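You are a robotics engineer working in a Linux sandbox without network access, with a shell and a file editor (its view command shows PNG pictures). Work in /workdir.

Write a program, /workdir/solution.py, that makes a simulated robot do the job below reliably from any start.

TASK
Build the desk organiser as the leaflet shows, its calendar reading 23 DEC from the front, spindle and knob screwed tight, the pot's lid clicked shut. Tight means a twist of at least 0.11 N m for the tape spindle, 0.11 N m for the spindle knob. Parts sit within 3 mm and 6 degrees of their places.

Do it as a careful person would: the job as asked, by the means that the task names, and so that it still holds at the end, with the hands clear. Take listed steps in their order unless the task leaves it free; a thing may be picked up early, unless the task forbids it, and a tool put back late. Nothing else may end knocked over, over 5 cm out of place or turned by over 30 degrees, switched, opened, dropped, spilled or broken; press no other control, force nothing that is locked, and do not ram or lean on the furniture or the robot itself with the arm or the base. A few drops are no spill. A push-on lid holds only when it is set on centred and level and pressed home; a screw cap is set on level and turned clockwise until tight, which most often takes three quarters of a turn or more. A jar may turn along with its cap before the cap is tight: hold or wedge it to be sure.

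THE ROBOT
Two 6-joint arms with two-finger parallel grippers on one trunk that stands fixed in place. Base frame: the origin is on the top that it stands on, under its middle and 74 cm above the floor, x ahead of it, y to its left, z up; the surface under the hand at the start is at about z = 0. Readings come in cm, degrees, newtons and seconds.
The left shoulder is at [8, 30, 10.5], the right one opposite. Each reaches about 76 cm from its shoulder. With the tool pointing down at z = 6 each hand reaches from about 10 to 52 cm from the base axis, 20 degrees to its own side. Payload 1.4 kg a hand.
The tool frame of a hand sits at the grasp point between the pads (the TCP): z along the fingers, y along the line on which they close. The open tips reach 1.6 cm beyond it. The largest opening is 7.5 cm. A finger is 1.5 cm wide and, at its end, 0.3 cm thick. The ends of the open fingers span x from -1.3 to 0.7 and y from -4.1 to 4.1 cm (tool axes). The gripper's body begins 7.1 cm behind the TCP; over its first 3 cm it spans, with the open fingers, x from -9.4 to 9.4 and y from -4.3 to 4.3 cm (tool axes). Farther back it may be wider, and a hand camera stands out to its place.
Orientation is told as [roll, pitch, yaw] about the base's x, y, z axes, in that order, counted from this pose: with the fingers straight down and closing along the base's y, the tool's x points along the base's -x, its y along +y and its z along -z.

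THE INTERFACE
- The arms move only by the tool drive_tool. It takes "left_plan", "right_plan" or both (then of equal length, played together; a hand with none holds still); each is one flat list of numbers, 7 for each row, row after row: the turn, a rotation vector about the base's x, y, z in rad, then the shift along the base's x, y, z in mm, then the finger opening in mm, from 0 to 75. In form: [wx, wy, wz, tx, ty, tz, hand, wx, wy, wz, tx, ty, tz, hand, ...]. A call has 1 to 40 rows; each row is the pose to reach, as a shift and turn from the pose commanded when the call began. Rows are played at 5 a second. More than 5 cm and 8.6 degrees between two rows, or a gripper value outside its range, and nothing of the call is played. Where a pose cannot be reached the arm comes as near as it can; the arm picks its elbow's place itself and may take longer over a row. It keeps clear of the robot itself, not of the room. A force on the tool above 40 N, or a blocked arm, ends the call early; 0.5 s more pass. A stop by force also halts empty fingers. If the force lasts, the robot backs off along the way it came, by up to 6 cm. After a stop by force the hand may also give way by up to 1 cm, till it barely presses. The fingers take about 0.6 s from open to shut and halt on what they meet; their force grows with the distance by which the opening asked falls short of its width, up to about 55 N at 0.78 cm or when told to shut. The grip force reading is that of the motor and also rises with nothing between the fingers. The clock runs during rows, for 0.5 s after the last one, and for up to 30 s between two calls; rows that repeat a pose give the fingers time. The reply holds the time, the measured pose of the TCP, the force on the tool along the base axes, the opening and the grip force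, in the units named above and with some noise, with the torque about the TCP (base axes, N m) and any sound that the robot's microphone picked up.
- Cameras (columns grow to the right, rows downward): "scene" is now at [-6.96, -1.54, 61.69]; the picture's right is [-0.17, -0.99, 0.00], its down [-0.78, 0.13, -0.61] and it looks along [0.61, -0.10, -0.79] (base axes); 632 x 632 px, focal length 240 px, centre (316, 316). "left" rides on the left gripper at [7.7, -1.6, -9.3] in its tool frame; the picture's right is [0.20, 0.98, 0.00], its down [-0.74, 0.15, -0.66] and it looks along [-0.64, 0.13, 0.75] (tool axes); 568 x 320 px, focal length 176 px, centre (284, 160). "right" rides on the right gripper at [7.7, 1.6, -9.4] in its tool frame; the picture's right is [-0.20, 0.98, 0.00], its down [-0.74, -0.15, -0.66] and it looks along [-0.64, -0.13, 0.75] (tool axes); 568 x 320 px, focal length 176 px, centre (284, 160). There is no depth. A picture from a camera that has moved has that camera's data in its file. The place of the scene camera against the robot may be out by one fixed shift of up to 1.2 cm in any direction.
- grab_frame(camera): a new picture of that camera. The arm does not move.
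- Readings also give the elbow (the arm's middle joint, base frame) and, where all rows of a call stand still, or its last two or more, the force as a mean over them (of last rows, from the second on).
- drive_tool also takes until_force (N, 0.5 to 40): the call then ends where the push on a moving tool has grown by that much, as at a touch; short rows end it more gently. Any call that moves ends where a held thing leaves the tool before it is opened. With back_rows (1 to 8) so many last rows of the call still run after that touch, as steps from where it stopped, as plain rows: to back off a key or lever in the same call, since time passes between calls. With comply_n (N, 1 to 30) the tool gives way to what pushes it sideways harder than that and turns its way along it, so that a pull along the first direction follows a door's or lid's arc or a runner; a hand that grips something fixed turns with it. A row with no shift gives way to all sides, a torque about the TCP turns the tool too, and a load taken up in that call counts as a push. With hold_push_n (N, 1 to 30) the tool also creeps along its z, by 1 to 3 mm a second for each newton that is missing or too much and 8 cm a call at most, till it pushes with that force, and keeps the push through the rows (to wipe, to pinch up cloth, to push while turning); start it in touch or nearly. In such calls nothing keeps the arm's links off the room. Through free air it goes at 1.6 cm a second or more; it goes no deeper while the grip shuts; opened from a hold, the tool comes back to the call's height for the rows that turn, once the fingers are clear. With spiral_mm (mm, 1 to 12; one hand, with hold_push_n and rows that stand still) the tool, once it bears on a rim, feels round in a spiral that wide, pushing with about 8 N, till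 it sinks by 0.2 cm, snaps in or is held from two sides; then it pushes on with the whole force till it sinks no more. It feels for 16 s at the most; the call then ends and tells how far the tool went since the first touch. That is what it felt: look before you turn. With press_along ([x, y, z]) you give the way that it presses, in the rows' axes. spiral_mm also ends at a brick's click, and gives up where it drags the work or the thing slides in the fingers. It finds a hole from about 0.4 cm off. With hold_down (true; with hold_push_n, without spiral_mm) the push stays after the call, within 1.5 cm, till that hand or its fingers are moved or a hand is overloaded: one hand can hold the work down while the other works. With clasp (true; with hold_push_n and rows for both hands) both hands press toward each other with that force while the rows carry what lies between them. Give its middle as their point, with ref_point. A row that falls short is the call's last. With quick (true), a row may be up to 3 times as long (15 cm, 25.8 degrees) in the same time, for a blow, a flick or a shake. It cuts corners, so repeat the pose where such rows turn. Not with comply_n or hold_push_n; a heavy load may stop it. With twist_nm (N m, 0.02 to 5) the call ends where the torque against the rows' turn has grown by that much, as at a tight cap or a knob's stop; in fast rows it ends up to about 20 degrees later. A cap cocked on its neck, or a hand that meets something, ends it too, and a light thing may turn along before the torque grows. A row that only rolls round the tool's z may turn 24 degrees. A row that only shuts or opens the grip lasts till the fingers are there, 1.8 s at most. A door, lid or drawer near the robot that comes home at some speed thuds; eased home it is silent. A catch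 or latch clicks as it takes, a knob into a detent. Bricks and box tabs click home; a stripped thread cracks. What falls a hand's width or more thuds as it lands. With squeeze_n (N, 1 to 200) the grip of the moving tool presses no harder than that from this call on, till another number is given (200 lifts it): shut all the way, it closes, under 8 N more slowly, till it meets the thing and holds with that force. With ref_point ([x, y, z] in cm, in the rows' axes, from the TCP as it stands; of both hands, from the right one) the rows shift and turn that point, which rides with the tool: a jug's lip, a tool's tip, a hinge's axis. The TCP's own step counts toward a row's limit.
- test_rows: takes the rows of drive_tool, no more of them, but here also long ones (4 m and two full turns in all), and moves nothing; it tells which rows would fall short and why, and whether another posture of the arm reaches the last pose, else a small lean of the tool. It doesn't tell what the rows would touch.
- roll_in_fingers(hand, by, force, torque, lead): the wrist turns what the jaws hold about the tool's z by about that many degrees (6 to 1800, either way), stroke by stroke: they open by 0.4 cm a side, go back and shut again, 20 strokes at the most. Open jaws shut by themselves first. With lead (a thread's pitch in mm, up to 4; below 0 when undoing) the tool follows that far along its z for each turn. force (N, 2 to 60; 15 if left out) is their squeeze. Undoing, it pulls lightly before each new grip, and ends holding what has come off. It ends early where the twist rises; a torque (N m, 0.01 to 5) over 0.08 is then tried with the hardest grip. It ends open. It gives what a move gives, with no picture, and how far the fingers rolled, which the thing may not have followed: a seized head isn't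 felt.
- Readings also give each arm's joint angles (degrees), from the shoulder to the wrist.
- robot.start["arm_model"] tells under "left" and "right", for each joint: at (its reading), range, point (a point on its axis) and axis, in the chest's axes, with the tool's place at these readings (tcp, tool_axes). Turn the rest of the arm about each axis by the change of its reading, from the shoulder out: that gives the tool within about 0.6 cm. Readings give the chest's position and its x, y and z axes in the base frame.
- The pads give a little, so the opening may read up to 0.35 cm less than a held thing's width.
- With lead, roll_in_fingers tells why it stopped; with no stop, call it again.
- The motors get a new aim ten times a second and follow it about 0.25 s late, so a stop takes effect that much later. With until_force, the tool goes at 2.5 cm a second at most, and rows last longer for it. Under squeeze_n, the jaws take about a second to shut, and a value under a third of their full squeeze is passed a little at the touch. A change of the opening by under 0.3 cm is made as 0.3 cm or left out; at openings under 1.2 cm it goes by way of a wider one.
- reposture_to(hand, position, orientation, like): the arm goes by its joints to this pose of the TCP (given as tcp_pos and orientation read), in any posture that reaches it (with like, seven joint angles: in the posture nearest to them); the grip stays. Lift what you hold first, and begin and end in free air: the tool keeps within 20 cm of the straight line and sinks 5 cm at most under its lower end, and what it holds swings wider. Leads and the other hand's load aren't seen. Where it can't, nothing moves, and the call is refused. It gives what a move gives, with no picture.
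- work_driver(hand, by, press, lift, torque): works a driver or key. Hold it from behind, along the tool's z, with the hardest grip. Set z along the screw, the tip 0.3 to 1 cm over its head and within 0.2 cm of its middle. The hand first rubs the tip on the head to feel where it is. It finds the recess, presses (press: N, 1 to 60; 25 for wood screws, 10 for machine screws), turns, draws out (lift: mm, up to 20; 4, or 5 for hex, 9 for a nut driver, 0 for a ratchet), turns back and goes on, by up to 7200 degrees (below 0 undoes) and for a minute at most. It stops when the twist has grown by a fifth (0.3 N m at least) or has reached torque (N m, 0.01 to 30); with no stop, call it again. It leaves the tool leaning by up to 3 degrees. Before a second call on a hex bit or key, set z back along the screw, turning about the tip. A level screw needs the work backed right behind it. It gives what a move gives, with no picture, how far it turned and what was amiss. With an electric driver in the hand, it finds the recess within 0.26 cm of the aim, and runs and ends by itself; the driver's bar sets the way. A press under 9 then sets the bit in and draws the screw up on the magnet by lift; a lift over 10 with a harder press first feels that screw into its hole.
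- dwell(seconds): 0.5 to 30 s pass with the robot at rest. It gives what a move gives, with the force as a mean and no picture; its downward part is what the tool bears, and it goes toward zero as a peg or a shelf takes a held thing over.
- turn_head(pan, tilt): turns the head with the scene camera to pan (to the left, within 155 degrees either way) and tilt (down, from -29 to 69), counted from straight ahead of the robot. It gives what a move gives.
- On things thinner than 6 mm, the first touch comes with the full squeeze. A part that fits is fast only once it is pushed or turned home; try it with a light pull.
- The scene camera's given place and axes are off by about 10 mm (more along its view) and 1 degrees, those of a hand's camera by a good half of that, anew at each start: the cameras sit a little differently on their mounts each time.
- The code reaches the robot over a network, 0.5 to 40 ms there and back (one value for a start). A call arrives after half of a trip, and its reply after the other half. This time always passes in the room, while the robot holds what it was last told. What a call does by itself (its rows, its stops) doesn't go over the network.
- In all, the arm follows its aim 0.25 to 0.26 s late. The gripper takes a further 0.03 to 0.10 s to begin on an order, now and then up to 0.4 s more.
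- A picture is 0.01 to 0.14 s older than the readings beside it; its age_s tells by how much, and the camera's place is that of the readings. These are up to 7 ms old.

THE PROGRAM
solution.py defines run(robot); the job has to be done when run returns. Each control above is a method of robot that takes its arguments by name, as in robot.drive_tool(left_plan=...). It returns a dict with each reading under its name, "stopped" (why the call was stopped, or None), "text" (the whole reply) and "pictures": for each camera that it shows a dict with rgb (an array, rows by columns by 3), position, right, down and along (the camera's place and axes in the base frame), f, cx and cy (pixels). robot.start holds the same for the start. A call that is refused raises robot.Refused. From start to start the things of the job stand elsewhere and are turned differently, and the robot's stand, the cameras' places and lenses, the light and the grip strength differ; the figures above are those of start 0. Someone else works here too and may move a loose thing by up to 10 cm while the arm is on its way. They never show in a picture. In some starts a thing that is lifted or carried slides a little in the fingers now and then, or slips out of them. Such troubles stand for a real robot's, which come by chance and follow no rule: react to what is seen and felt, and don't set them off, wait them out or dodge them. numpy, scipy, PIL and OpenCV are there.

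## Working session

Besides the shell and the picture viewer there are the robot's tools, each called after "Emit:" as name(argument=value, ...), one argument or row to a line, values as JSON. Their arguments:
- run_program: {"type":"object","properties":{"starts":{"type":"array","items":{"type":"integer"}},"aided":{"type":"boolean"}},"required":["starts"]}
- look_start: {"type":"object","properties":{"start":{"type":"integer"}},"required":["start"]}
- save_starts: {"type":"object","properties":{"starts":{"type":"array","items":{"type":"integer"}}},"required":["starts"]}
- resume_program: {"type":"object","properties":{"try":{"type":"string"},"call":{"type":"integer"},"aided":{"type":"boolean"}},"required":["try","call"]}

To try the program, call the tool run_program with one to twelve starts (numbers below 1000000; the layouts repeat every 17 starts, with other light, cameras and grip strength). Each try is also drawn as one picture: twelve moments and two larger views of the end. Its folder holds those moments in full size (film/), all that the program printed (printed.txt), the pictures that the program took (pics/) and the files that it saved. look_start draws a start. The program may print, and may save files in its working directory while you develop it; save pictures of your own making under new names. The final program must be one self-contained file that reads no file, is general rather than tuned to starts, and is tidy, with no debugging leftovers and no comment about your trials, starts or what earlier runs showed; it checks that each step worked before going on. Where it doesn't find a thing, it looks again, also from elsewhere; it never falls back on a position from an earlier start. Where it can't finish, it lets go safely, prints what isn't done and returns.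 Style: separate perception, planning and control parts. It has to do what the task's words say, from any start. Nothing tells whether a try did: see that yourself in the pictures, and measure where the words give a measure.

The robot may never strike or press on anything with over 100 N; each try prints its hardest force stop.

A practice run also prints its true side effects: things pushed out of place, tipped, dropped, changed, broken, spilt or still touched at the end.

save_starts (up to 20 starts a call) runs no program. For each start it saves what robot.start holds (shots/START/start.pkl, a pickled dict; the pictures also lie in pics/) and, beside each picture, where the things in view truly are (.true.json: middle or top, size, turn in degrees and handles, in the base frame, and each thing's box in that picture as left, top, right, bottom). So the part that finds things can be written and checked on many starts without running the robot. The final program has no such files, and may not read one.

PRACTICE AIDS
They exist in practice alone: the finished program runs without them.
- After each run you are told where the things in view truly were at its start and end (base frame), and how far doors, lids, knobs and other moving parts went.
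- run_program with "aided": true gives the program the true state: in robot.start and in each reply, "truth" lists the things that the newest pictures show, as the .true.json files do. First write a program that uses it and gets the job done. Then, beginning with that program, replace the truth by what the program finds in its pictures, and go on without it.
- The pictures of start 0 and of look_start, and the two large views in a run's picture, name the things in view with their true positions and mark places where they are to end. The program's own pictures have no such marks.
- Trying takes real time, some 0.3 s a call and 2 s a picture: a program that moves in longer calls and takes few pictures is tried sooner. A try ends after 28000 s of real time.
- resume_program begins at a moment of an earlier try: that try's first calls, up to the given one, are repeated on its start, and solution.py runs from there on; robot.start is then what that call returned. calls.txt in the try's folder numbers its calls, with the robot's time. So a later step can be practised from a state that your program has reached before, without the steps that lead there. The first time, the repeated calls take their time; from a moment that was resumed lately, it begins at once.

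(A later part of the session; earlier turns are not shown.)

```bash
cd /workdir; cat src/24_gripper.py src/25_kit.py
```

```text
# ---------------------------------------------------------------------------
# The gripper, in the tool's axes
# ---------------------------------------------------------------------------

WIDEST = 7.5
# Sections of a finger: z, the x of its belly, and its thickness. Its back lies at x = 0.7.
FINGER = np.array([(1.6, -0.55, 0.28), (0.8, -1.24, 0.42), (-0.5, -2.22, 0.65), (-1.2, -2.7, 0.8),
                   (-2.0, -3.24, 1.13), (-3.4, -4.5, 1.71), (-4.3, -5.9, 2.1), (-4.9, -7.3, 2.33),
                   (-5.3, -9.3, 2.45), (-7.1, -9.3, 2.45)])


def finger_solid(first, last, side):
    return Solid([(x, side * y, z) for z, belly, thickness in FINGER[first:last + 1]
                  for x in (belly, 0.7) for y in (0, thickness)])


FINGER_SOLIDS = [(side, finger_solid(*span, side)) for side in (1, -1) for span in ((0, 3), (3, 7), (7, 9))]
RAIL = box((-9.4, -4.3, -9.3), (0.7, 4.3, -7.1))
CARRIAGE = box((-9.4, -4.3, -7.1), (0.7, 4.3, -6.2))
MOTOR = prism(circle(3.0, (-4.4, 0), 12), -19.0, -9.3)
CAMERA_ARM = Solid([(x, side * y, z) for side in (1, -1) for x, y, z in
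                    ((0.7, 2.5, -9.3), (0.7, 2.5, -13.5), (7.0, 3.2, -8.6), (9.6, 3.2, -8.2), (10.2, 3.2, -12.5))])
# The corners of the gripper's side view: fingertip, heel and camera.
GRIPPER_PROFILE = np.array([(0.7, 0, 1.6), (-0.55, 0, 1.6), (-9.3, 0, -5.3), (9.9, 0, -7.9)])


def finger_shape(opening):
    """The fingers' edges as the hand's own camera sees them."""
    rows = []
    for side in (1, -1):
        def at(x, y, z):
            return x, side * (y + opening / 2), z
        for a, b in ((at(0.7, 0.3, 1.45), at(0.7, 0.74, -1.0)), (at(0.7, 0.88, -1.4), at(0.7, 2.29, -4.8))):
            rows.append(edge_rows(a, b, X, side * Y, OUTLINE, UNSEEN, trim=0))
        belly = [at(-0.64, 0, 1.45), at(-1.24, 0, 0.8), at(-2.22, 0, -0.5), at(-3.24, 0, -2.0)]
        for a, b in zip(belly, belly[1:]):
            rows.append(edge_rows(a, b, -side * Y, unit((-1, 0, 0.7)), OUTLINE, UNSEEN, trim=0))
        rows.append(edge_rows(at(0.7, 0, 1.6), at(0.7, 0.16, 1.6), X, Z, OUTLINE, UNSEEN))
    return Shape("black", [], edges=np.vstack(rows))


def gripper_solids(opening):
    """The gripper's solids, each with its pose in the tool's axes."""
    fingers = [(solid, pose(side * opening / 2 * Y)) for side, solid in FINGER_SOLIDS]
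    return fingers + [(solid, np.eye(4)) for solid in (CARRIAGE, RAIL, MOTOR)]
# ---------------------------------------------------------------------------
# The kit. The base's x runs to the right and its y to the back; a part's origin is its middle.
# ---------------------------------------------------------------------------

BASE_BOTTOM, SLOT_FLOOR, WELL_FLOOR, BASE_TOP = 0.2, 0.75, 1.35, 2.0
STUD, STUD_LENGTH, THREAD_LENGTH, PITCH, SPINDLE_LENGTH = (12.6, -3.6), 1.0, 0.6, 0.1, 5.0
SLOTS = [(-10.5, y) for y in (4.8, 1.6, -1.6, -4.8)]
CUP_WELLS = [(x, 3.8) for x in (-1.5, 4.7, 10.9)]
CUBE_WELLS = [(-2.8, -1.8), (1.2, -1.8)]
BAR_WELL, POT_WELL, POT_HEIGHT = (-0.8, -5.4), (6.6, -3.6), 3.2
RACK_SLOTS = [(x, 6.5) for x in (-8.4, -2.8, 2.8, 8.4)]
RACK_SLOT_FLOOR = 0.4

UPRIGHT, FLAT, LYING, OVERTURNED = np.eye(3), rot_x(90 * DEG), rot_y(90 * DEG), rot_x(180 * DEG)
QUARTER_TURNS = sorted(Rotation.create_group("O").as_matrix().round(), key=lambda turn: -np.trace(turn))
# The outward, rightward and upward directions of a block's faces.
FACES = {"front": (-Y, X, Z), "right": (X, Y, Z), "back": (Y, -X, Z), "left": (-X, -Y, Z),
         "top": (Z, X, Y), "bottom": (-Z, X, -Y)}
PRINT_GRAIN = 0.1
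ROUND = 36


def lettering(text, width, height, ink=1):
    """A print, as brightness over a square of 8 cm."""
    sheet = np.zeros((200, 500), np.uint8)
    cv2.putText(sheet, text, (30, 150), cv2.FONT_HERSHEY_SIMPLEX, 5, 255, 22)
    x, y, columns, rows = cv2.boundingRect(sheet)
    if text == "1":
        columns = 2 * columns - 20
        sheet[y + rows - 18:y + rows, x:x + columns] = 255
    half = round(width / PRINT_GRAIN / 2), round(height / PRINT_GRAIN / 2)
    letters = cv2.resize(sheet[y:y + rows, x:x + columns], (2 * half[0], 2 * half[1]), interpolation=cv2.INTER_AREA)
    return ink * ndimage.gaussian_filter(np.pad(letters / 255, [(40 - half[1],), (40 - half[0],)]), 1.0)


# The pads close along an axis, round one of some points, which lies one of some depths beyond the TCP.
# lean limits the angle between the fingers and the part's own downward direction.
Grip = collections.namedtuple("Grip", "closing width points depths lean")
GENTLE, FIRM = 25, 45
# A part enters its well by one corner: it leans toward one of some directions (the best first) and stops
# short of the wall there, by so many degrees and cm along x and y. The corner can then sink by the depth bite.
Tipping = collections.namedtuple("Tipping", "directions lean inset bite")
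LEVEL = Tipping([(0, 0)], (0, 0), (0, 0), 0.65)


class Kind:
    """One piece of the kit: its shape, how it can lie and be held, and where it belongs on the base.

    rests are the attitudes in which it is put down, falls those in which it may also end up, turns
    those that leave its outline as it is, and prints what tells the turns apart. spins is the
    number of equal ways round its own z. It goes into its seat on the carrier by the length entry,
    and is fastened by "screw", by "click" or not at all; until then it stands higher by the length
    proud. key is the solid and colour to seek, period the turn after which it looks the same, and
    squeeze the force with which it is held. slots are its possible poses in the rack."""

    def __init__(self, name, shape, seat=None, grips=(), rests=(UPRIGHT,), falls=(), turns=(UPRIGHT,), prints=None,
                 spins=1, carrier="base", entry=None, fastening=None, key=None, period=180, squeeze=GENTLE, slots=(),
                 tipping=LEVEL):
        self.name, self.shape, self.grips, self.carrier, self.fastening = name, shape, grips, carrier, fastening
        self.rests, self.falls, self.turns, self.prints, self.period = rests, falls, turns, prints or {}, period
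        self.round, self.squeeze, self.slots, self.tipping = spins == ROUND, squeeze, slots, tipping
        self.proud = THREAD_LENGTH if fastening == "screw" else 0.0
        self.board = "tray" if self.round else "rack"
        self.spins = pose(rotation=rot_z(np.arange(spins) * 2 * math.pi / spins))
        self.key_corners, self.key_colour = key or (shape.corners, shape.colour)
        self.seat = None if seat is None else pose((*seat[0], seat[1] - shape.corners[:, 2].min()))
        self.entry = entry or (seat and BASE_TOP - seat[1])
        self.threaded = bool(seat) and seat[0] == STUD and not fastening


def base_kind():
    marks = [rim_edges(rectangle(9.12, 0.72, at), BASE_TOP, SHADE, SHADE) for at in SLOTS]
    wells = [circle(2.46, at, 48) for at in CUP_WELLS] + [rectangle(3.72, 3.72, at) for at in CUBE_WELLS]
    wells += [rectangle(7.72, 1.72, BAR_WELL), circle(2.26, POT_WELL, 48)]
    marks += [rim_edges(well, BASE_TOP, UNSEEN, SHADE) for well in wells]
    stud = prism(circle(0.3, STUD, 8), BASE_TOP, BASE_TOP + STUD_LENGTH)
    return Kind("base", Shape("wood", [prism(rectangle(32, 14), BASE_BOTTOM, BASE_TOP)], marks, [stud]), period=360)


def board_kind(name, height, slots=(), extras=()):
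    marks = [rim_edges(rectangle(0.72, 9.12, at), height, SHADE, SHADE) for at in slots]
    return Kind(name, Shape("wood", [prism(rectangle(23, 25), 0, height)], marks, extras, step=0.4))


def leaflet_kind():
    def card(low, high, margin):
        return [(s * math.sin(30 * DEG) + back, side * (21 - margin), s * math.cos(30 * DEG))
                for s in (low, high) for side in (1, -1) for back in (0, 0.1)]
    strut = Solid(card(0.2, 20, 1) + [(19, 20, 0), (19, -20, 0)])
    return Kind("leaflet", Shape("white", [Solid(card(0, 30, 0))], plain=[strut], step=0.5),
                key=(np.array(card(0.8, 29, 1.2)), "print"))


def vessel_kind(name, colour, radius, height, at):
    shape = Shape(colour, [prism(circle(radius), -height / 2, height / 2)],
                  [rim_edges(circle(radius - 0.25), height / 2, SHADE, SHADE)])
    heights = (height / 2 - 2.2, height / 2 - 1.0, 1.5 - height / 2) if height > 4 else (0.2,)
    grip = Grip(Y, 2 * radius, [z * Z for z in heights], (0.6, 1.0), 180)
    return Kind(name, shape, (at, WELL_FLOOR), [grip], (UPRIGHT, LYING), turns=(UPRIGHT, OVERTURNED),
                spins=ROUND, tipping=Tipping(circle(1, sides=8), (8, 8), (0.3, 0.3), 0.33))


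def roll_kind(colour, level):
    cores = [rim_edges(circle(1.5), up * 0.75, OUTLINE, OUTLINE, up) for up in (1, -1)]
    shape = Shape(colour, [prism(circle(2.3), -0.75, 0.75)], cores)
    grip = Grip(Y, 4.6, [0 * Z], (1.1, 1.35), 180)
    return Kind(f"{colour} roll", shape, (STUD, BASE_TOP + 1.5 * level), [grip], falls=(LYING,),
                spins=ROUND, entry=SPINDLE_LENGTH - 1.5 * level)


def divider_kind(colour, height, at):
    arc = np.linspace(0, math.pi / 2, 7)
    half = [(4.5, -height / 2)] + [(2.5 + 2 * math.cos(a), height / 2 - 2 + 2 * math.sin(a)) for a in arc]
    shape = Shape(colour, [Solid([(side * x, y, z) for x, z in half for side in (1, -1) for y in (0.3, -0.3)])])
    grip = Grip(Y, 0.6, [(height / 2 - 1.2) * Z + x * X for x in (0, 2.3, -2.3)], (0.2, 0.7), 55)
    slots = [pose((*slot, RACK_SLOT_FLOOR + height / 2), rot_z(-90 * DEG)) for slot in RACK_SLOTS]
    return Kind(f"{colour} divider", shape, (at, SLOT_FLOOR), [grip], (), (FLAT,), spins=2, period=360,
                squeeze=FIRM, slots=slots, tipping=Tipping([(1, 0), (-1, 0)], (6, 0), (0.7, 0), 0.65))


def block_kind(name, colour, size, seat, prints, depths, period, tipping):
    half = np.array(size) / 2
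    turns = [turn for turn in QUARTER_TURNS if np.allclose(abs(turn @ half), half)]
    grips = [Grip(side * axis, width, [0 * Z], depths, 180)
             for axis, width in zip((X, Y, Z), size) for side in (1, -1) if width < WIDEST - 1]
    return Kind(name, Shape(colour, [box(-half, half)]), seat, grips, turns=turns, prints=prints, period=period,
                squeeze=FIRM, tipping=tipping)


def cube_kind(colour, digits, at):
    prints = {face: lettering(digit, 1.75, 2.55) for face, digit in zip(FACES, digits)}
    out = np.sign(at[0])
    tipping = Tipping([(out, 1), (out, -1), (-out, 1), (-out, -1), (out, 0), (0, 1), (0, -1)], (6.5, 6.5), (0.28, 0.28), 0.4)
    return block_kind(f"{colour} cube", colour, (3.6, 3.6, 3.6), (at, WELL_FLOOR + 0.1), prints, (0.8, 1.5, 2.0), 90, tipping)


def bar_kind():
    months = {"front": "DEC", "top": "NOV", "back": "OCT"}
    prints = {face: lettering(month, 3.3, 1.15, -1) for face, month in months.items()}
    tipping = Tipping([(1, -1), (-1, -1), (1, 0), (-1, 0)], (4, 9), (0.5, 0.2), 0.22)
    return block_kind("month bar", "white", (7.6, 1.6, 1.6), (BAR_WELL, WELL_FLOOR), prints, (1.2, 1.7), 180, tipping)


def spindle_kind():
    top = SPINDLE_LENGTH / 2
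    stud = prism(circle(0.3, sides=8), top, top + STUD_LENGTH)
    shape = Shape("wood", [turned_solid((1.3, -top), (1.3, top - 0.2), (1.1, top))], plain=[stud])
    return Kind("spindle", shape, (STUD, BASE_TOP), [Grip(Y, 2.6, [1.0 * Z], (0.3, 1.0), 180)], falls=(LYING,),
                spins=ROUND, entry=STUD_LENGTH, fastening="screw", key=(stud.corners, "metal"), period=360)


def knob_kind():
    shape = Shape("brown", [turned_solid((1.68, -0.75), (1.68, 0.55), (1.4, 0.75))])
    return Kind("knob", shape, (STUD, BASE_TOP + SPINDLE_LENGTH), [Grip(Y, 3.3, [0 * Z], (1.1, 1.35), 30)],
                spins=ROUND, entry=STUD_LENGTH, fastening="screw")


def lid_kind():
    disc = turned_solid((2.2, -0.75), (2.2, -0.47), (2.12, -0.33), (1.97, -0.25))
    handle = turned_solid((0.62, -0.25), (0.8, 1.05), (0.55, 1.25))
    shape = Shape("brown", [disc, handle], plain=[prism(circle(1.9, sides=16), -1.25, -0.75)])
    return Kind("lid", shape, (POT_WELL, WELL_FLOOR + POT_HEIGHT - 0.5), [Grip(Y, 1.6, [0.5 * Z], (1.1, 1.35), 30)],
                spins=ROUND, carrier="pot", entry=0.5, fastening="click")


FIXTURES = [base_kind(), board_kind("tray", 0.8),
            board_kind("rack", 1.6, RACK_SLOTS, [box((-9.8, -9.2, 1.6), (-6.2, -3.8, 2.3))]), leaflet_kind()]
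# The parts, in the order of the leaflet's steps.
PARTS = [
    spindle_kind(),
    roll_kind("pink", 0), roll_kind("green", 1), roll_kind("blue", 2),
    knob_kind(),
    divider_kind("teal", 9.5, SLOTS[0]), divider_kind("orange", 8.0, SLOTS[1]),
    divider_kind("yellow", 6.5, SLOTS[2]), divider_kind("white", 5.0, SLOTS[3]),
    cube_kind("teal", "286701", CUBE_WELLS[0]), cube_kind("orange", "352401", CUBE_WELLS[1]),
    bar_kind(),
    vessel_kind("pot", "white", 2.2, POT_HEIGHT, POT_WELL),
    lid_kind(),
    vessel_kind("teal cup", "teal", 2.4, 9.0, CUP_WELLS[0]),
    vessel_kind("orange cup", "orange", 2.4, 7.5, CUP_WELLS[1]),
    vessel_kind("yellow cup", "yellow", 2.4, 6.0, CUP_WELLS[2]),
]
```

```bash
cd /workdir; cat src/30_vision.py src/35_belief.py
```

```text
# ---------------------------------------------------------------------------
# Perception: pictures, and fitting a shape to the edges in a picture
# ---------------------------------------------------------------------------

# Hue and its tolerance, then the ranges of saturation and of brightness (the table is 1).
COLOURS = {
    "teal": (180, 17, 0.33, 1.1, 0.05, 1.4),
    "orange": (23, 10, 0.6, 1.1, 0.2, 1.8),
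    "yellow": (47, 10, 0.55, 1.1, 0.15, 1.6),
    "pink": (333, 17, 0.25, 0.8, 0.2, 1.7),
    "green": (144, 16, 0.33, 1.1, 0.12, 1.2),
    "blue": (234, 15, 0.35, 1.1, 0.12, 1.3),
    "white": (0, 180, -0.1, 0.17, 0.3, 2.0),
    "brown": (10, 16, 0.1, 0.66, 0.08, 0.66),
    "wood": (32, 7, 0.22, 0.64, 0.2, 1.6),
    "metal": (0, 180, -0.1, 0.24, 0.1, 2.0),
    "black": (0, 180, -0.1, 0.4, -0.1, 0.36),
}


AW = {}


def ramp(value, width):
    return np.clip(0.5 + value / width, 0, 1)


class View:
    """One picture, balanced so that the table is white. The methods take points in the camera's axes."""

    def __init__(self, camera, picture, white=None):
        self.camera = camera
        self.rgb = picture["rgb"]
        self.focal = picture["f"]
        self.centre = np.array([picture["cx"], picture["cy"]]) - 0.5
        self.white = self.find_white(white)
        self.balanced = (self.rgb / self.white).astype(np.float32)
        self.linear = self.balanced ** 1.5
        self.hsv = cv2.cvtColor(cv2.GaussianBlur(self.balanced, (0, 0), 0.7), cv2.COLOR_RGB2HSV)
        self.matches = {}

    def find_white(self, earlier):
        pixels = self.rgb[::4, ::4].reshape(-1, 3).astype(float) + 1
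        tinted = pixels if earlier is None else pixels / unit(earlier)
        pale = pixels[tinted.min(1) > (0.78 if earlier is None else 0.86) * tinted.max(1)]
        if len(pale) < 200:
            return np.full(3, 190.0) if earlier is None else earlier
        white = np.median(pale[pale.sum(1) >= np.percentile(pale.sum(1), 75)], axis=0)
        return white if earlier is None else unit(unit(white) + 2 * unit(earlier)) * norm(white)

    def match(self, colour):
        """How well each pixel fits a colour, from 0 to 1."""
        if colour == "print" and colour not in self.matches:
            grey = self.balanced.mean(2)
            busy = cv2.GaussianBlur(abs(grey - cv2.medianBlur(grey, 5)) / (grey + 0.3), (0, 0), 2)
            self.matches[colour] = ramp(busy - 0.012, 0.012)
        if colour not in self.matches:
            hue, spread, pale, rich, dark, bright = COLOURS[colour]
            h, s, v = cv2.split(self.hsv)
            fit = ramp(spread + 3 * (spread == 180) - abs(wrap(h - hue, 360)), 6)
            fit *= ramp(s - pale, 0.1) * ramp(rich - s, 0.1) * ramp(v - dark, 0.06) * ramp(bright - v, 0.15)
            self.matches[colour] = fit.astype(np.float32)
        return self.matches[colour]

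    def project(self, points):
        return points[..., :2] / np.maximum(points[..., 2:], 0.5) * self.focal + self.centre

    def shows(self, points, border=3):
        pixel, (rows, columns) = self.project(points), self.rgb.shape[:2]
        return ((points[..., 2] > 1.5) & (pixel.min(-1) > border)
                & (pixel[..., 0] < columns - 1 - border) & (pixel[..., 1] < rows - 1 - border))

    def hull(self, points):
        """The outline of some points, in sixteenths of a pixel."""
        return cv2.convexHull(np.rint(16 * self.project(points)).astype(np.int32))

    def fill(self, colour, corners, covered):
        """How well a colour fills the outline of some corners and is absent round it."""
        hull = self.hull(corners)
        x, y, columns, rows = np.array(cv2.boundingRect(hull)) // 16
        ring = max(2, min(columns, rows) // 6)
        low = np.maximum((x - ring, y - ring), 0)
        window = np.s_[low[1]:max(y + rows + ring + 2, 0), low[0]:max(x + columns + ring + 2, 0)]
        free, match = ~covered[window], self.match(colour)[window]
        if not free.any():
            return 0.0
        marks = np.zeros(free.shape, np.uint8)
        cv2.polylines(marks, [hull - 16 * low], True, 1, 2 * int(ring), shift=4)
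        cv2.fillConvexPoly(marks, hull - 16 * low, 2, shift=4)
        inside, around = match[free & (marks == 2)], match[free & (marks == 1)]
        area = cv2.contourArea(hull) / 256 + 1
        return (inside.sum() / (0.6 * len(inside) + 0.4 * area)
                - AW.get(colour, 0.8) * around.sum() / (len(around) + 1) * min(1, len(inside) / area))

    @staticmethod
    def sample(image, pixels):
        return cv2.remap(image, pixels.astype(np.float32), None, cv2.INTER_LINEAR, borderMode=cv2.BORDER_REPLICATE)


def hidden(points, blockers):
    """Which points (camera axes) lie behind the blockers: (solid, its pose, margin)."""
    mask = np.zeros(len(points), bool)
    rays = unit(points)
    for solid, place, margin in blockers:
        centre = apply(place, solid.centre)
        near = ~mask & (norm(centre) ** 2 - (rays @ centre) ** 2 < (solid.radius + margin + 0.3) ** 2)
        if near.any():
            back = inverse(place)
            mask[near] = solid.hides(back[:3, 3], apply(back, points[near]), margin)
    return mask


class EdgeProbe:
    """The edges of a shape that a camera should see, and the picture's evidence across each."""

    STEP = 0.5
    BLOOM = 0.2

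    def __init__(self, view, shape, place, up, blockers):
        rows = shape.edges
        points = apply(place, rows[:, :3])
        tangent, face_a, face_b = (rows[:, i:i + 3] @ place[:3, :3].T for i in (3, 6, 9))
        rays = unit(points)
        facing_a, facing_b = -(rays * face_a).sum(1), -(rays * face_b).sum(1)
        both = np.minimum(facing_a, facing_b) > 0
        kind = np.where(both, rows[:, 13], rows[:, 12])
        keep = (np.maximum(facing_a, facing_b) > 0) & (kind != UNSEEN)
        keep &= ~both | (np.minimum(facing_a, facing_b) > 0.12)
        facing = max(rows[keep, 14].sum(), 1e-6)
        keep &= view.shows(points)
        keep[keep] = ~hidden(points[keep], blockers + [(s, place, -0.03) for s in shape.solids])
        self.share = rows[keep, 14].sum() / facing

        rise = (face_a - face_b) @ up
        outward = np.where(both[:, None], (face_b - face_a) * np.where(rise < 0, -1, 1)[:, None], face_a + face_b)
        plane = np.cross(tangent, rays)
        plane *= np.sign((plane * outward).sum(1))[:, None]
        spacing = rows[:, 14] * np.linalg.norm(plane, axis=1) * view.focal / np.maximum(points[:, 2], 1)
        keep &= np.diff(np.floor(np.cumsum(np.minimum(spacing, 1) * keep)), prepend=0) > 0

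        self.view, self.shape = view, shape
        self.local = rows[keep, :3]
        self.normal = unit(plane[keep, :2])
        self.outline = kind[keep] == OUTLINE
        self.either_way = (both & (abs(rise) < 0.5))[keep]
        self.length = np.clip(spacing[keep], 1, 3)
        across = ((view.project(points[keep]) - view.project(place[:3, 3])) * self.normal).sum(1)
        self.line = np.unique(np.rint(np.arctan2(*self.normal.T) / (20 * DEG)) + 20 * np.rint(across / 5), return_inverse=True)[1]

    def slopes(self, place):
        """How each edge moves across itself, in pixels, as the shape is nudged."""
        points = apply(place, self.local)
        depth = points[:, 2:]
        pull = np.c_[self.normal / depth, -(self.normal * points[:, :2]).sum(1, keepdims=True) / depth ** 2]
        pull = pull @ place[:3, :3] * self.view.focal
        return np.c_[pull, np.cross(self.local, pull)]

    def read(self, place, reach):
        """Offsets across the edges, and for each the edge strength, its likeness and its sign."""
        view = self.view
        offsets = np.arange(-reach - 2, reach + 2.01, self.STEP)
        line = view.project(apply(place, self.local))[:, None] + offsets[:, None] * self.normal[:, None]
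        along = (self.normal[:, ::-1] * [1, -1])[:, None]
        colour = sum(view.sample(view.linear, line + k * along) for k in (-1, 0, 1)) / 3
        match = view.sample(view.match(self.shape.colour), line)
        change = colour[:, 5:-3] - colour[:, 3:-5]
        level = (colour[:, 6:-2] + colour[:, 2:-6]).mean(2) + 0.12
        darkening = -change.mean(2)
        shade = np.where(self.either_way[:, None], abs(darkening), np.maximum(darkening, -0.5 * darkening))
        strength = np.where(self.outline[:, None], np.sqrt((change ** 2).mean(2)), shade)
        inside, outside = match[:, :-8], match[:, 8:]
        likeness = np.where(self.outline[:, None], (0.2 + 0.8 * inside) * (1 - 0.4 * outside),
                            0.2 + 0.8 * np.maximum(inside, outside))
        return offsets[4:-4], strength, np.tanh(strength / level / 0.06) * likeness, np.tanh(4 * darkening / level)

    def nearest(self, place, spread):
        """The best edge near each sample: its offset and how convincing it is."""
        offsets, strength, likeness, darkening = self.read(place, math.ceil(2 * spread + 1))
        left, middle, right = strength[:, :-2], strength[:, 1:-1], strength[:, 2:]
        merit = ((middle > left) & (middle >= right)) * likeness[:, 1:-1]
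        rank = merit * np.sqrt(middle) * np.exp(-0.5 * (offsets[1:-1] / spread) ** 2)
        at = np.arange(len(merit)), rank.argmax(1)
        curve = np.minimum(left[at] - 2 * middle[at] + right[at], -1e-9)
        fine = np.clip(0.5 * (left[at] - right[at]) / curve, -0.5, 0.5) * self.STEP
        return offsets[1:-1][at[1]] + fine - self.BLOOM * darkening[:, 1:-1][at], merit[at]

    def best_step(self, place, covariance, random):
        """A coarse search among the nudges that the covariance allows."""
        slopes = self.slopes(place)
        spread = np.sqrt(((slopes @ covariance) * slopes).sum(1))
        offsets, _, likeness, _ = self.read(place, int(np.clip(3 * np.median(spread), 4, 40)))
        few = np.unique(np.linspace(0, len(slopes) - 1, 250).astype(int))
        slopes, likeness = slopes[few], np.pad(likeness[few], ((0, 0), (1, 1)))
        weights = np.linalg.inv(covariance + 1e-12 * np.eye(6))
        mean, scatter = np.zeros(6), covariance * 1.5
        for count in (2500, 800, 500, 400, 300, 300):
            blur = max(0.25 * math.sqrt(np.median(((slopes @ scatter) * slopes).sum(1))), 0.5) / self.STEP
            field = ndimage.gaussian_filter1d(likeness, blur, axis=1, mode="constant")
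            field[:, [0, -1]] = 0
            steps = mean + random.standard_normal((count, 6)) @ np.linalg.cholesky(scatter + 1e-12 * np.eye(6)).T
            columns = np.rint((steps @ slopes.T - offsets[0]) / self.STEP).astype(int) + 1
            score = field[np.arange(len(few)), np.clip(columns, 0, field.shape[1] - 1)] @ self.length[few]
            score *= np.exp(-0.004 * ((steps @ weights) * steps).sum(1))
            best = steps[np.argsort(-score)[:30]]
            mean, scatter = best.mean(0), 1.2 * np.cov(best.T) + 0.08 * scatter
        return mean


class Fit:
    """A shape fitted to one picture, starting from an expected pose and its covariance."""

    # The error, in pixels, that all the samples along one line have in common.
    LINE_ERROR = 0.25

    def __init__(self, view, shape, expected, covariance, up, blockers):
        self.place, self.step = expected, np.zeros(6)
        self.information, self.wish = np.zeros((6, 6)), np.zeros(6)
        self.quality = self.length = self.share = self.surprise = 0.0
        random = np.random.default_rng(0)
        for share in (1, 0.1, 0.01):
            probe = EdgeProbe(view, shape, self.place, up, blockers)
            if probe.length.sum() < 15:
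                return
            slopes = probe.slopes(self.place)
            if np.median(((slopes @ covariance) * slopes).sum(1)) * share < 1:
                break
            self.step = self.step + probe.best_step(self.place, covariance * share, random)
            self.place = nudged(expected, self.step)
        for spread in (2.5, 1.5, 1.0, 1.0):
            if spread > 1:
                probe = EdgeProbe(view, shape, self.place, up, blockers)
            if probe.length.sum() < 15:
                return
            self.refine(probe, spread, expected, covariance)
        self.probe = probe

    def refine(self, probe, spread, expected, covariance):
        offset, merit = probe.nearest(self.place, spread)
        slopes = probe.slopes(self.place)
        offset = offset + slopes @ self.step
        slopes = np.c_[slopes, probe.outline]
        swell = 0.0
        for _ in range(3):
            self.misses = offset - slopes @ np.r_[self.step, swell]
            weight = merit * probe.length / (1 + (self.misses / (0.5 * spread)) ** 2) ** 2
            weight /= 1 + self.LINE_ERROR ** 2 * np.bincount(probe.line, weight)[probe.line]
            normal, right = slopes.T @ (slopes * weight[:, None]), slopes.T @ (weight * offset)
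            stiffness = normal[6, 6] + 1 / 0.15 ** 2
            self.information = normal[:6, :6] - np.outer(normal[6, :6], normal[6, :6]) / stiffness
            self.wish = right[:6] - normal[6, :6] * right[6] / stiffness
            pull = np.linalg.solve(np.eye(6) + self.information @ covariance, self.wish)
            self.step = covariance @ pull
            self.surprise = float(self.step @ pull)
            swell = (right[6] - normal[6, :6] @ self.step) / stiffness
        self.place = nudged(expected, self.step)
        self.agrees = (abs(self.misses) < 0.8) & (merit > 0.12)
        self.length, self.share = float(probe.length.sum()), probe.share
        self.quality = float(probe.length @ self.agrees) / self.length
# ---------------------------------------------------------------------------
# Perception: one Kalman filter over the arms' errors, the cameras and the things
# ---------------------------------------------------------------------------


def doubt(level, height, tilt, spin, place=None):
    """A pose covariance from spreads in cm and degrees; with a place, in that pose's own axes."""
    covariance = np.diag([level, level, height, tilt * DEG, tilt * DEG, spin * DEG]) ** 2
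    if place is None:
        return covariance
    turn = np.kron(np.eye(2), place[:3, :3])
    return turn.T @ covariance @ turn


class Belief:
    """The joint covariance of all estimates."""

    def __init__(self):
        self.covariance = np.zeros((0, 0))
        self.members = []

    def enrol(self, member, covariance):
        size = len(self.covariance)
        at = slice(size, size + len(covariance))
        self.covariance = np.pad(self.covariance, (0, len(covariance)))
        self.covariance[at, at] = covariance
        self.members.append(member)
        return at

    def blank(self):
        return np.zeros((6, len(self.covariance)))

    def spread(self, slopes):
        return slopes @ self.covariance @ slopes.T

    def fade(self, at, keep, covariance):
        """Keeps a share of what is known about one estimate, and adds new doubt."""
        self.covariance[at] *= np.reshape(keep, (-1, 1))
        self.covariance[:, at] *= keep
        self.covariance[at, at] += covariance

    def redefine(self, at, slopes):
        rows = slopes @ self.covariance
        self.covariance[at], self.covariance[:, at] = rows, rows.T
        self.covariance[at, at] = rows @ slopes.T

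    def absorb(self, slopes, information, wish):
        """Takes in a measurement of a pose, given in information form, and carries the
        covariance over to the corrected axes of each frame."""
        cross = self.covariance @ slopes.T
        gain = cross @ np.linalg.inv(np.eye(6) + information @ slopes @ cross)
        step, carry = gain @ wish, np.eye(len(gain))
        for member in self.members:
            member.correct(step[member.at])
            if isinstance(member, Frame):
                carry[member.at, member.at] = adjoint(inverse(nudged(np.eye(4), step[member.at])))
        covariance = carry @ (self.covariance - gain @ information @ cross.T) @ carry.T
        self.covariance = (covariance + covariance.T) / 2


class Frame:
    """An estimated pose, given in the axes of a parent frame or of the table."""

    def __init__(self, belief, local, covariance, parent=None):
        self.belief, self.local, self.parent = belief, local, parent
        self.at = belief.enrol(self, covariance)

    @property
    def pose(self):
        return self.local if self.parent is None else self.parent.pose @ self.local

    def correct(self, step):
        self.local = nudged(self.local, step)

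    def slopes(self):
        slopes = self.belief.blank() if self.parent is None else adjoint(inverse(self.local)) @ self.parent.slopes()
        slopes[:, self.at] += np.eye(6)
        return slopes

    def attach(self, parent):
        """From now on the frame moves with another parent."""
        local, slopes = (self.pose, self.slopes()) if parent is None else relation(parent, self)
        self.belief.redefine(self.at, slopes)
        self.local, self.parent = local, parent

    def loosen(self, covariance):
        self.belief.fade(self.at, 1.0, covariance)

    def restart(self, local, covariance, parent=None):
        self.local, self.parent = local, parent
        self.belief.fade(self.at, 0.0, covariance)


def relation(observer, frame):
    """The pose of a frame in an observer's axes, and its slopes."""
    local = inverse(observer.pose) @ frame.pose
    return local, frame.slopes() - adjoint(inverse(local)) @ observer.slopes()


def trailing(start, aims, play):
    """The course of something that follows some aims with play to either side."""
    return np.array(list(itertools.accumulate(aims, lambda at, aim: min(max(at, aim - play), aim + play), initial=start)))


class Hand:
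    """Where the fingers truly are: the motors' readings, plus the joints' offsets, their sag
    under gravity and their slack, on a foot that may stand a little askew. Each motor trails its
    command by friction, and the turret, which no weight preloads, trails its motor by backlash."""

    FRICTION = np.array([0.15, 0.24, 0.2, 0.16, 0.22, 0.22]) * DEG
    BACKLASH = np.array([0.1, 0.0, 0.0, 0.0, 0.0, 0.0]) * DEG
    OFFSET = np.array([1.0, 1.0, 1.0, 2.5, 2.5, 2.5]) * DEG
    SAG = np.array([0.0, 0.05, 0.03, 0.7, 1.0, 0.2]) * DEG
    SAG_DOUBT = np.array([0.03, 0.05, 0.05, 0.5, 0.6, 0.4]) * DEG
    SLACK = np.array([0.1, 0.05, 0.06, 0.1, 0.1, 0.1]) * DEG
    FOOT = np.array([0.7, 0.7, 0.4, 0.7 * DEG, 0.7 * DEG, 0.3 * DEG])
    MASSES = np.array([1.5, 1.0, 0.4, 0.4, 0.7])

    def __init__(self, belief, chain, reading):
        self.belief, self.chain = belief, chain
        self.errors = np.r_[np.zeros(6), self.SAG, np.zeros(12)]
        self.at = belief.enrol(self, np.diag(np.r_[self.OFFSET, self.SAG_DOUBT, self.SLACK, self.FOOT]) ** 2)
        self.slack = slice(self.at.start + 12, self.at.start + 18)
        self.opening, self.finger_fits = WIDEST, 0
        self.joints = self.reading = chain.solve(reading)
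        self.follow(reading)

    def load(self, joints):
        """The torque of the arm's weight on each joint, in N m."""
        points, axes, tool = self.chain.frames(joints)
        ends = np.stack([points[..., 4, :], tool[..., :3, :] @ (-3.5, 0, -8, 1)], -2)
        centres = np.concatenate([(points[..., 1:4, :] + points[..., 2:5, :]) / 2, ends], -2)
        carried = np.triu(np.ones((6, 5)), -1) * self.MASSES
        levers = carried @ centres - carried.sum(1, keepdims=True) * points
        return (np.cross(levers, -0.098 * Z) * axes).sum(-1)

    def bend(self, load):
        return self.errors[:6] + self.errors[6:12] * load + self.errors[12:18]

    def follow(self, tool, commands=()):
        """Takes in a reading of the tool's pose; the farther a joint went, the less is known of its slack."""
        reading = self.chain.solve(tool)
        motor = trailing(self.reading[0], [joints[0] for joints in commands], self.FRICTION[0])
        motor += np.linspace(0, reading[0] - motor[-1], len(motor))
        joints = np.r_[trailing(self.joints[0], np.r_[motor, reading[0]], self.BACKLASH[0])[-1], reading[1:]]
        keep = np.exp(-0.03 - (abs(joints - self.joints) + 0.1 * abs(joints - self.joints).max()) / DEG)
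        self.errors[12:18] *= keep
        self.belief.fade(self.slack, keep, np.diag(self.SLACK ** 2 * (1 - keep ** 2)))
        self.reading, self.joints = reading, joints
        self.torques = self.load(joints) + (joints - reading) / self.BACKLASH[0]
        self.correct(0.0)

    def strain(self):
        """A push on the tool bends the arm by an amount that is not known."""
        self.belief.fade(self.slack, 1.0, np.diag((self.SLACK + np.array([0.1, 0.1, 0.1, 0.3, 0.3, 0.2]) * DEG) ** 2))

    def correct(self, step):
        self.errors = self.errors + step
        self.chain.allow_for(self.errors[:6])
        foot = pose(self.chain.foot)
        self.stand = nudged(foot, self.errors[18:]) @ inverse(foot)
        points, axes, tool = self.chain.frames(self.joints + self.bend(self.torques))
        self.points, self.axes = apply(self.stand, points), axes @ self.stand[:3, :3].T
        self.pose = self.stand @ tool

    def slopes(self):
        turn = self.pose[:3, :3]
        joints = np.c_[np.cross(self.axes, self.pose[:3, 3] - self.points) @ turn, self.axes @ turn].T
        foot = adjoint(inverse(self.pose) @ self.stand @ pose(self.chain.foot))
        slopes = self.belief.blank()
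        slopes[:, self.at] = np.c_[joints, joints * self.torques, joints, foot]
        return slopes

    def joints_for(self, tool):
        """The readings at which the fingers truly have this pose."""
        joints = self.chain.solve(inverse(self.stand) @ tool)
        return joints - self.bend(self.load(joints - self.errors[:6]))

    def joints_near(self, tools, leeway):
        """The readings for some poses; at the end of the reach the fingers lean outward, by leeway at most."""
        leans = np.linspace(0, leeway, 25)[:, None]
        heading = rot_z(np.arctan2(*(tools[:, :2, 3] - self.chain.foot[:2]).T[::-1]))
        joints = self.joints_for(pose(tools[:, :3, 3], heading @ rot_y(-leans) @ heading.swapaxes(1, 2) @ tools[:, :3, :3]))
        lack = abs(joints - joints.clip(self.chain.low, self.chain.high)).sum(-1)
        return joints[(lack + 0.3 * leans).argmin(0), np.arange(len(tools))]

    def frames_at(self, joints):
        """Where the joints and the fingers truly are at these readings."""
        points, _, tool = self.chain.frames(joints + self.bend(self.load(joints)))
        return apply(self.stand, points), self.stand @ tool
```

```bash
cd /workdir; sed -n 1,250p src/40_world.py
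```

```text
# ---------------------------------------------------------------------------
# Perception: finding the things and keeping track of them
# ---------------------------------------------------------------------------

SIDES = ("left", "right")
WORK_AREA = ((8, 58), (-72, 46))
LINKS = [prism(circle(5.0, sides=8), -4, length + 4) for length in (10.7, 26.4, 25.2, 7.4)]
POST = prism(circle(6.5, sides=8), 0, 70)
# A part is in its seat when it is this near to it.
SEAT_PLAY = 0.25


def tool_reading(reply, side):
    turn = Rotation.from_euler("xyz", reply[f"{side}_orientation"], degrees=True).as_matrix()
    return pose(reply[f"{side}_tcp_pos"], turn @ TOOL_DOWN)


def camera_reading(picture):
    left, _, right = np.linalg.svd(np.c_[picture["right"], picture["down"], picture["along"]])
    return pose(picture["position"], left @ right)


def grid_points(xs, ys, step):
    return np.mgrid[xs[0]:xs[1]:step, ys[0]:ys[1]:step].reshape(2, -1).T


def seat_pose(world, part):
    seat, carrier = world.base.pose @ part.kind.seat, world.things[part.kind.carrier]
    if carrier is not world.base:
        seat = shifted(seat, (carrier.pose - seat_pose(world, carrier))[:3, 3] * [1, 1, 0])
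    return seat


def seat_error(world, part):
    """The shift and the angle by which a part is off its seat."""
    local = inverse(seat_pose(world, part)) @ part.pose
    turns = Rotation.from_matrix((local @ part.kind.spins)[:, :3, :3]).magnitude()
    return local[:3, 3], angle_between(local[:3, 2], Z) if part.kind.round else turns.min()


def openness(rim, inside, upward):
    """1 for a vessel's mouth, whose inside is much darker than its rim, and -1 for its bottom.
    A bottom that faces sideways is in the shade, and somewhat dark as well."""
    return np.clip((np.log(rim).mean() - np.log(inside).mean() - 0.45 + 0.3 * upward) / 0.25, -1, 1)


class Thing(Frame):
    """A piece of the kit in the world. It has a pose only while it is known."""

    def __init__(self, belief, kind):
        super().__init__(belief, np.eye(4), np.zeros((6, 6)))
        self.kind, self.name, self.shape = kind, kind.name, kind.shape
        self.fixture = kind.seat is None
        self.placed = self.sure = self.strayed = self.seated = self.fastened = False
        self.held_width, self.origin = 0.0, None
        self.last_seen, self.searched = None, 0.0
        self.misses, self.seen, self.failures = 0, -1, []
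        self.turn, self.votes = 0, np.zeros(len(kind.turns))

    @property
    def known(self):
        return self.placed and (not self.seated or self.parent.known)

    @property
    def holder(self):
        return self.parent if isinstance(self.parent, Hand) else None

    @property
    def done(self):
        return self.seated and self.sure and (self.fastened or not self.kind.fastening)

    def found(self, place, covariance, parent):
        self.restart(place, covariance, parent)
        self.placed, self.sure, self.seated, self.misses = True, False, False, 0
        self.turn, self.votes = 0, -0.2 * np.array([turn[2, 2] < 0.5 for turn in self.kind.turns])

    def detach(self):
        self.attach(None)
        self.sure = self.seated = False

    def lose(self):
        self.detach()
        self.placed = False

    def unsettle(self):
        """The thing may have been disturbed."""
        self.detach()
        self.loosen(doubt(0.2, 0.2, 3, 0 if self.kind.round else 3))
        self.votes = np.maximum(self.votes, self.votes.max() - 1.5)

    def dropped(self):
        self.lose()
        self.strayed, self.last_seen = True, self.pose[:3, 3]

    def doubted(self):
        """Several looks have not settled the matter: any attitude may be the true one."""
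        self.strayed = True
        if self.known and not self.sure:
            self.lose()

    def play(self, grasp, slide, across, cant, swing):
        """The covariance of the part between the pads, from spreads in cm and degrees."""
        slopes = adjoint(grasp) * [slide, across, slide, cant * DEG, swing * DEG, cant * DEG]
        slopes[5] *= not self.kind.round
        return slopes @ slopes.T

    def placed_solids(self):
        place = self.pose
        return [(solid, place) for solid in self.shape.solids]

    @property
    def legible(self):
        """Whether it is settled which way round the thing lies."""
        return len(self.votes) == 1 or np.diff(np.sort(self.votes))[-1] > 0.6

    def face_samples(self):
        """Each telling face's normal and points on it: rings on a vessel's end, a grid on a block."""
        half = self.shape.size / 2
        for normal, right, up in FACES.values():
            if not self.kind.round:
                width, height = abs(right) @ half - 0.1, abs(up) @ half - 0.1
                yield normal, normal * half + grid_points((-width, width), (-height, height), 0.15) @ [right, up]
            elif normal @ Z:
                yield normal, normal * half + np.vstack([circle(half[0] - inset) for inset in (0.12, 0.9, 1.4, 1.9)]) @ [right, up]

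    def read_faces(self, view, place, blockers):
        """Lets each face in view vote on which way round the thing lies."""
        kind = self.kind
        first = place @ pose(rotation=kind.turns[self.turn].T)
        for normal, local in self.face_samples():
            points = apply(first, local)
            sharpness = -unit(points.mean(0)) @ first[:3, :3] @ normal * view.focal / points[:, 2].mean()
            if sharpness < 2 or not view.shows(points).all():
                continue
            clear = ~hidden(points, blockers)
            if clear.mean() < 0.8:
                continue
            seen = view.sample(view.balanced, view.project(points[None]))[0] + 0.05
            if kind.round:
                rings = seen.max(1).reshape(4, -1)
                mouth = openness(rings[0], rings[1:], abs(self.pose[2, 2]))
                votes = [0.75 * mouth * (normal @ turn)[2] for turn in kind.turns]
            else:
                grey = seen[clear].min(1) / seen[clear].min(1).mean()
                votes = [self.likeness(grey, local[clear] @ turn, normal @ turn) for turn in kind.turns]
            self.votes += min(1, (sharpness / 4.5) ** 2) * np.array(votes)
        best = int(self.votes.argmax())
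        if best != self.turn:
            change = kind.turns[self.turn].T @ kind.turns[best]
            slopes = self.belief.blank()
            slopes[:, self.at] = np.kron(np.eye(2), change.T)
            self.belief.redefine(self.at, slopes)
            self.local, self.turn = self.local @ pose(rotation=change), best

    def likeness(self, seen, local, normal):
        name, (_, right, up) = max(FACES.items(), key=lambda face: face[1][0] @ normal)
        if name not in self.kind.prints:
            return 0.8 * math.exp(-(seen.std() / 0.2) ** 2)
        at = 39.5 + np.array([-local @ up, local @ right]) / PRINT_GRAIN
        expected = ndimage.map_coordinates(self.kind.prints[name], at, order=1)
        trend, both = np.c_[local @ up, local @ right, np.ones(len(local))], np.c_[seen, expected]
        seen, expected = (both - trend @ np.linalg.lstsq(trend, both)[0]).T
        return -math.log(1.02 - max(0.0, seen @ expected / (norm(expected) * norm(seen) + 1e-9)) ** 2)


class World:
    """What is known of the hands, the cameras and the things on the table."""

    def __init__(self, start):
        self.belief = Belief()
        self.hands, self.mounts, self.cameras, self.whites = {}, {}, {}, {}
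        for side in SIDES:
            reading = tool_reading(start, side)
            self.hands[side] = Hand(self.belief, Chain(start["arm_model"][side]["point"][0]), reading)
            self.mounts[side] = inverse(reading) @ camera_reading(start["pictures"][side])
            self.cameras[side] = Frame(self.belief, self.mounts[side], doubt(0.6, 0.6, 0.5, 0.5), self.hands[side])
        self.cameras["scene"] = Frame(self.belief, camera_reading(start["pictures"]["scene"]), doubt(1.0, 1.4, 1, 1))
        self.things = {kind.name: Thing(self.belief, kind) for kind in FIXTURES + PARTS}
        self.base = self.things["base"]
        self.ground = np.insert(grid_points(*WORK_AREA, 3.0), 2, 2.5, axis=1)
        self.looks = 0

    def read(self, reply, moved, commands):
        for side, hand in self.hands.items():
            hand.follow(tool_reading(reply, side), commands if side == moved else ())
            hand.opening = reply[f"{side}_opening"]

    def grasped(self, part, hand, grasp):
        """The pads have centred the part between them, and it now moves with the hand."""
        part.origin = part.pose
        grasp = nudged(grasp, difference(part.pose @ grasp, hand.pose) * [1, 0, 1, 0, 1, 0])
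        part.restart(inverse(grasp), part.play(grasp, 0.08, 0.03, 0.7, 1.5), hand)
        part.seated, part.fastened, part.held_width = False, False, hand.opening

    def load_of(self, hand):
        return next((thing for thing in self.things.values() if thing.parent is hand), None)

    def lodge(self, part):
        """The part is in its seat, which holds it in place; a screw can be anywhere along its thread."""
        kind, seat = part.kind, seat_pose(self, part)
        local = inverse(seat) @ part.pose
        yaw = yaw_of(local) - (0 if kind.round else wrap(yaw_of(local), 2 * math.pi / len(kind.spins)))
        place = seat @ pose(local[2, 3] * (kind.proud > 0) * Z, rot_z(yaw))
        covariance = doubt(0.1 if kind.threaded else 0.04, 0.06, 0.5, 0 if kind.round else 0.7)
        part.restart(inverse(self.base.pose) @ place, covariance, self.base)
        part.seated = True

    def review(self, part):
        """Notes whether the part sits in its seat."""
        if not part.holder:
            shift, angle = seat_error(self, part)
            part.fastened &= shift[2] < SEAT_PLAY
            if max(norm(shift[:2]), shift[2] - part.kind.proud) > SEAT_PLAY or angle > 5 * DEG:
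                if part.seated:
                    part.unsettle()
            elif not part.seated:
                self.lodge(part)

    def known(self):
        return [thing for thing in self.things.values() if thing.known]

    def missing(self):
        return [thing for thing in self.things.values() if not thing.placed]

    def arm_solids(self, side):
        hand = self.hands[side]
        links = [(link, pose(start, rot_between(Z, end - start)))
                 for link, start, end in zip(LINKS, hand.points, hand.points[1:])]
        return links + [(solid, hand.pose @ place) for solid, place in gripper_solids(hand.opening)]

    def floor(self, points):
        """The height of the table or board under each of some points."""
        heights = np.zeros(len(points))
        for thing in self.known():
            if thing.fixture and thing.name != "leaflet":
                local = apply(inverse(thing.pose), np.c_[points[:, :2], heights * 0])
                for solid in thing.shape.solids:
                    inside = (abs(local - solid.centre) < np.ptp(solid.corners, axis=0) / 2)[:, :2].all(1)
                    heights[inside] = np.maximum(heights[inside], solid.corners[:, 2].max())
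        return heights

    def at_rest(self, thing, place):
        """The pose, covariance and parent to begin with for a thing that may be at a place.
        A slot of the rack holds it closely; across a board's edge it may lean."""
        if thing.fixture:
            return place, doubt(1.2, 0.01, 0.5 if thing.name == "leaflet" else 0.02, 4, place), None
        for slot in thing.kind.slots:
            if norm(difference(self.things["rack"].pose @ slot, place)) < 0.3:
                return slot, doubt(0.04, 0.02, 0.3, 0.4), self.things["rack"]
        corners = apply(place, thing.shape.corners)
```

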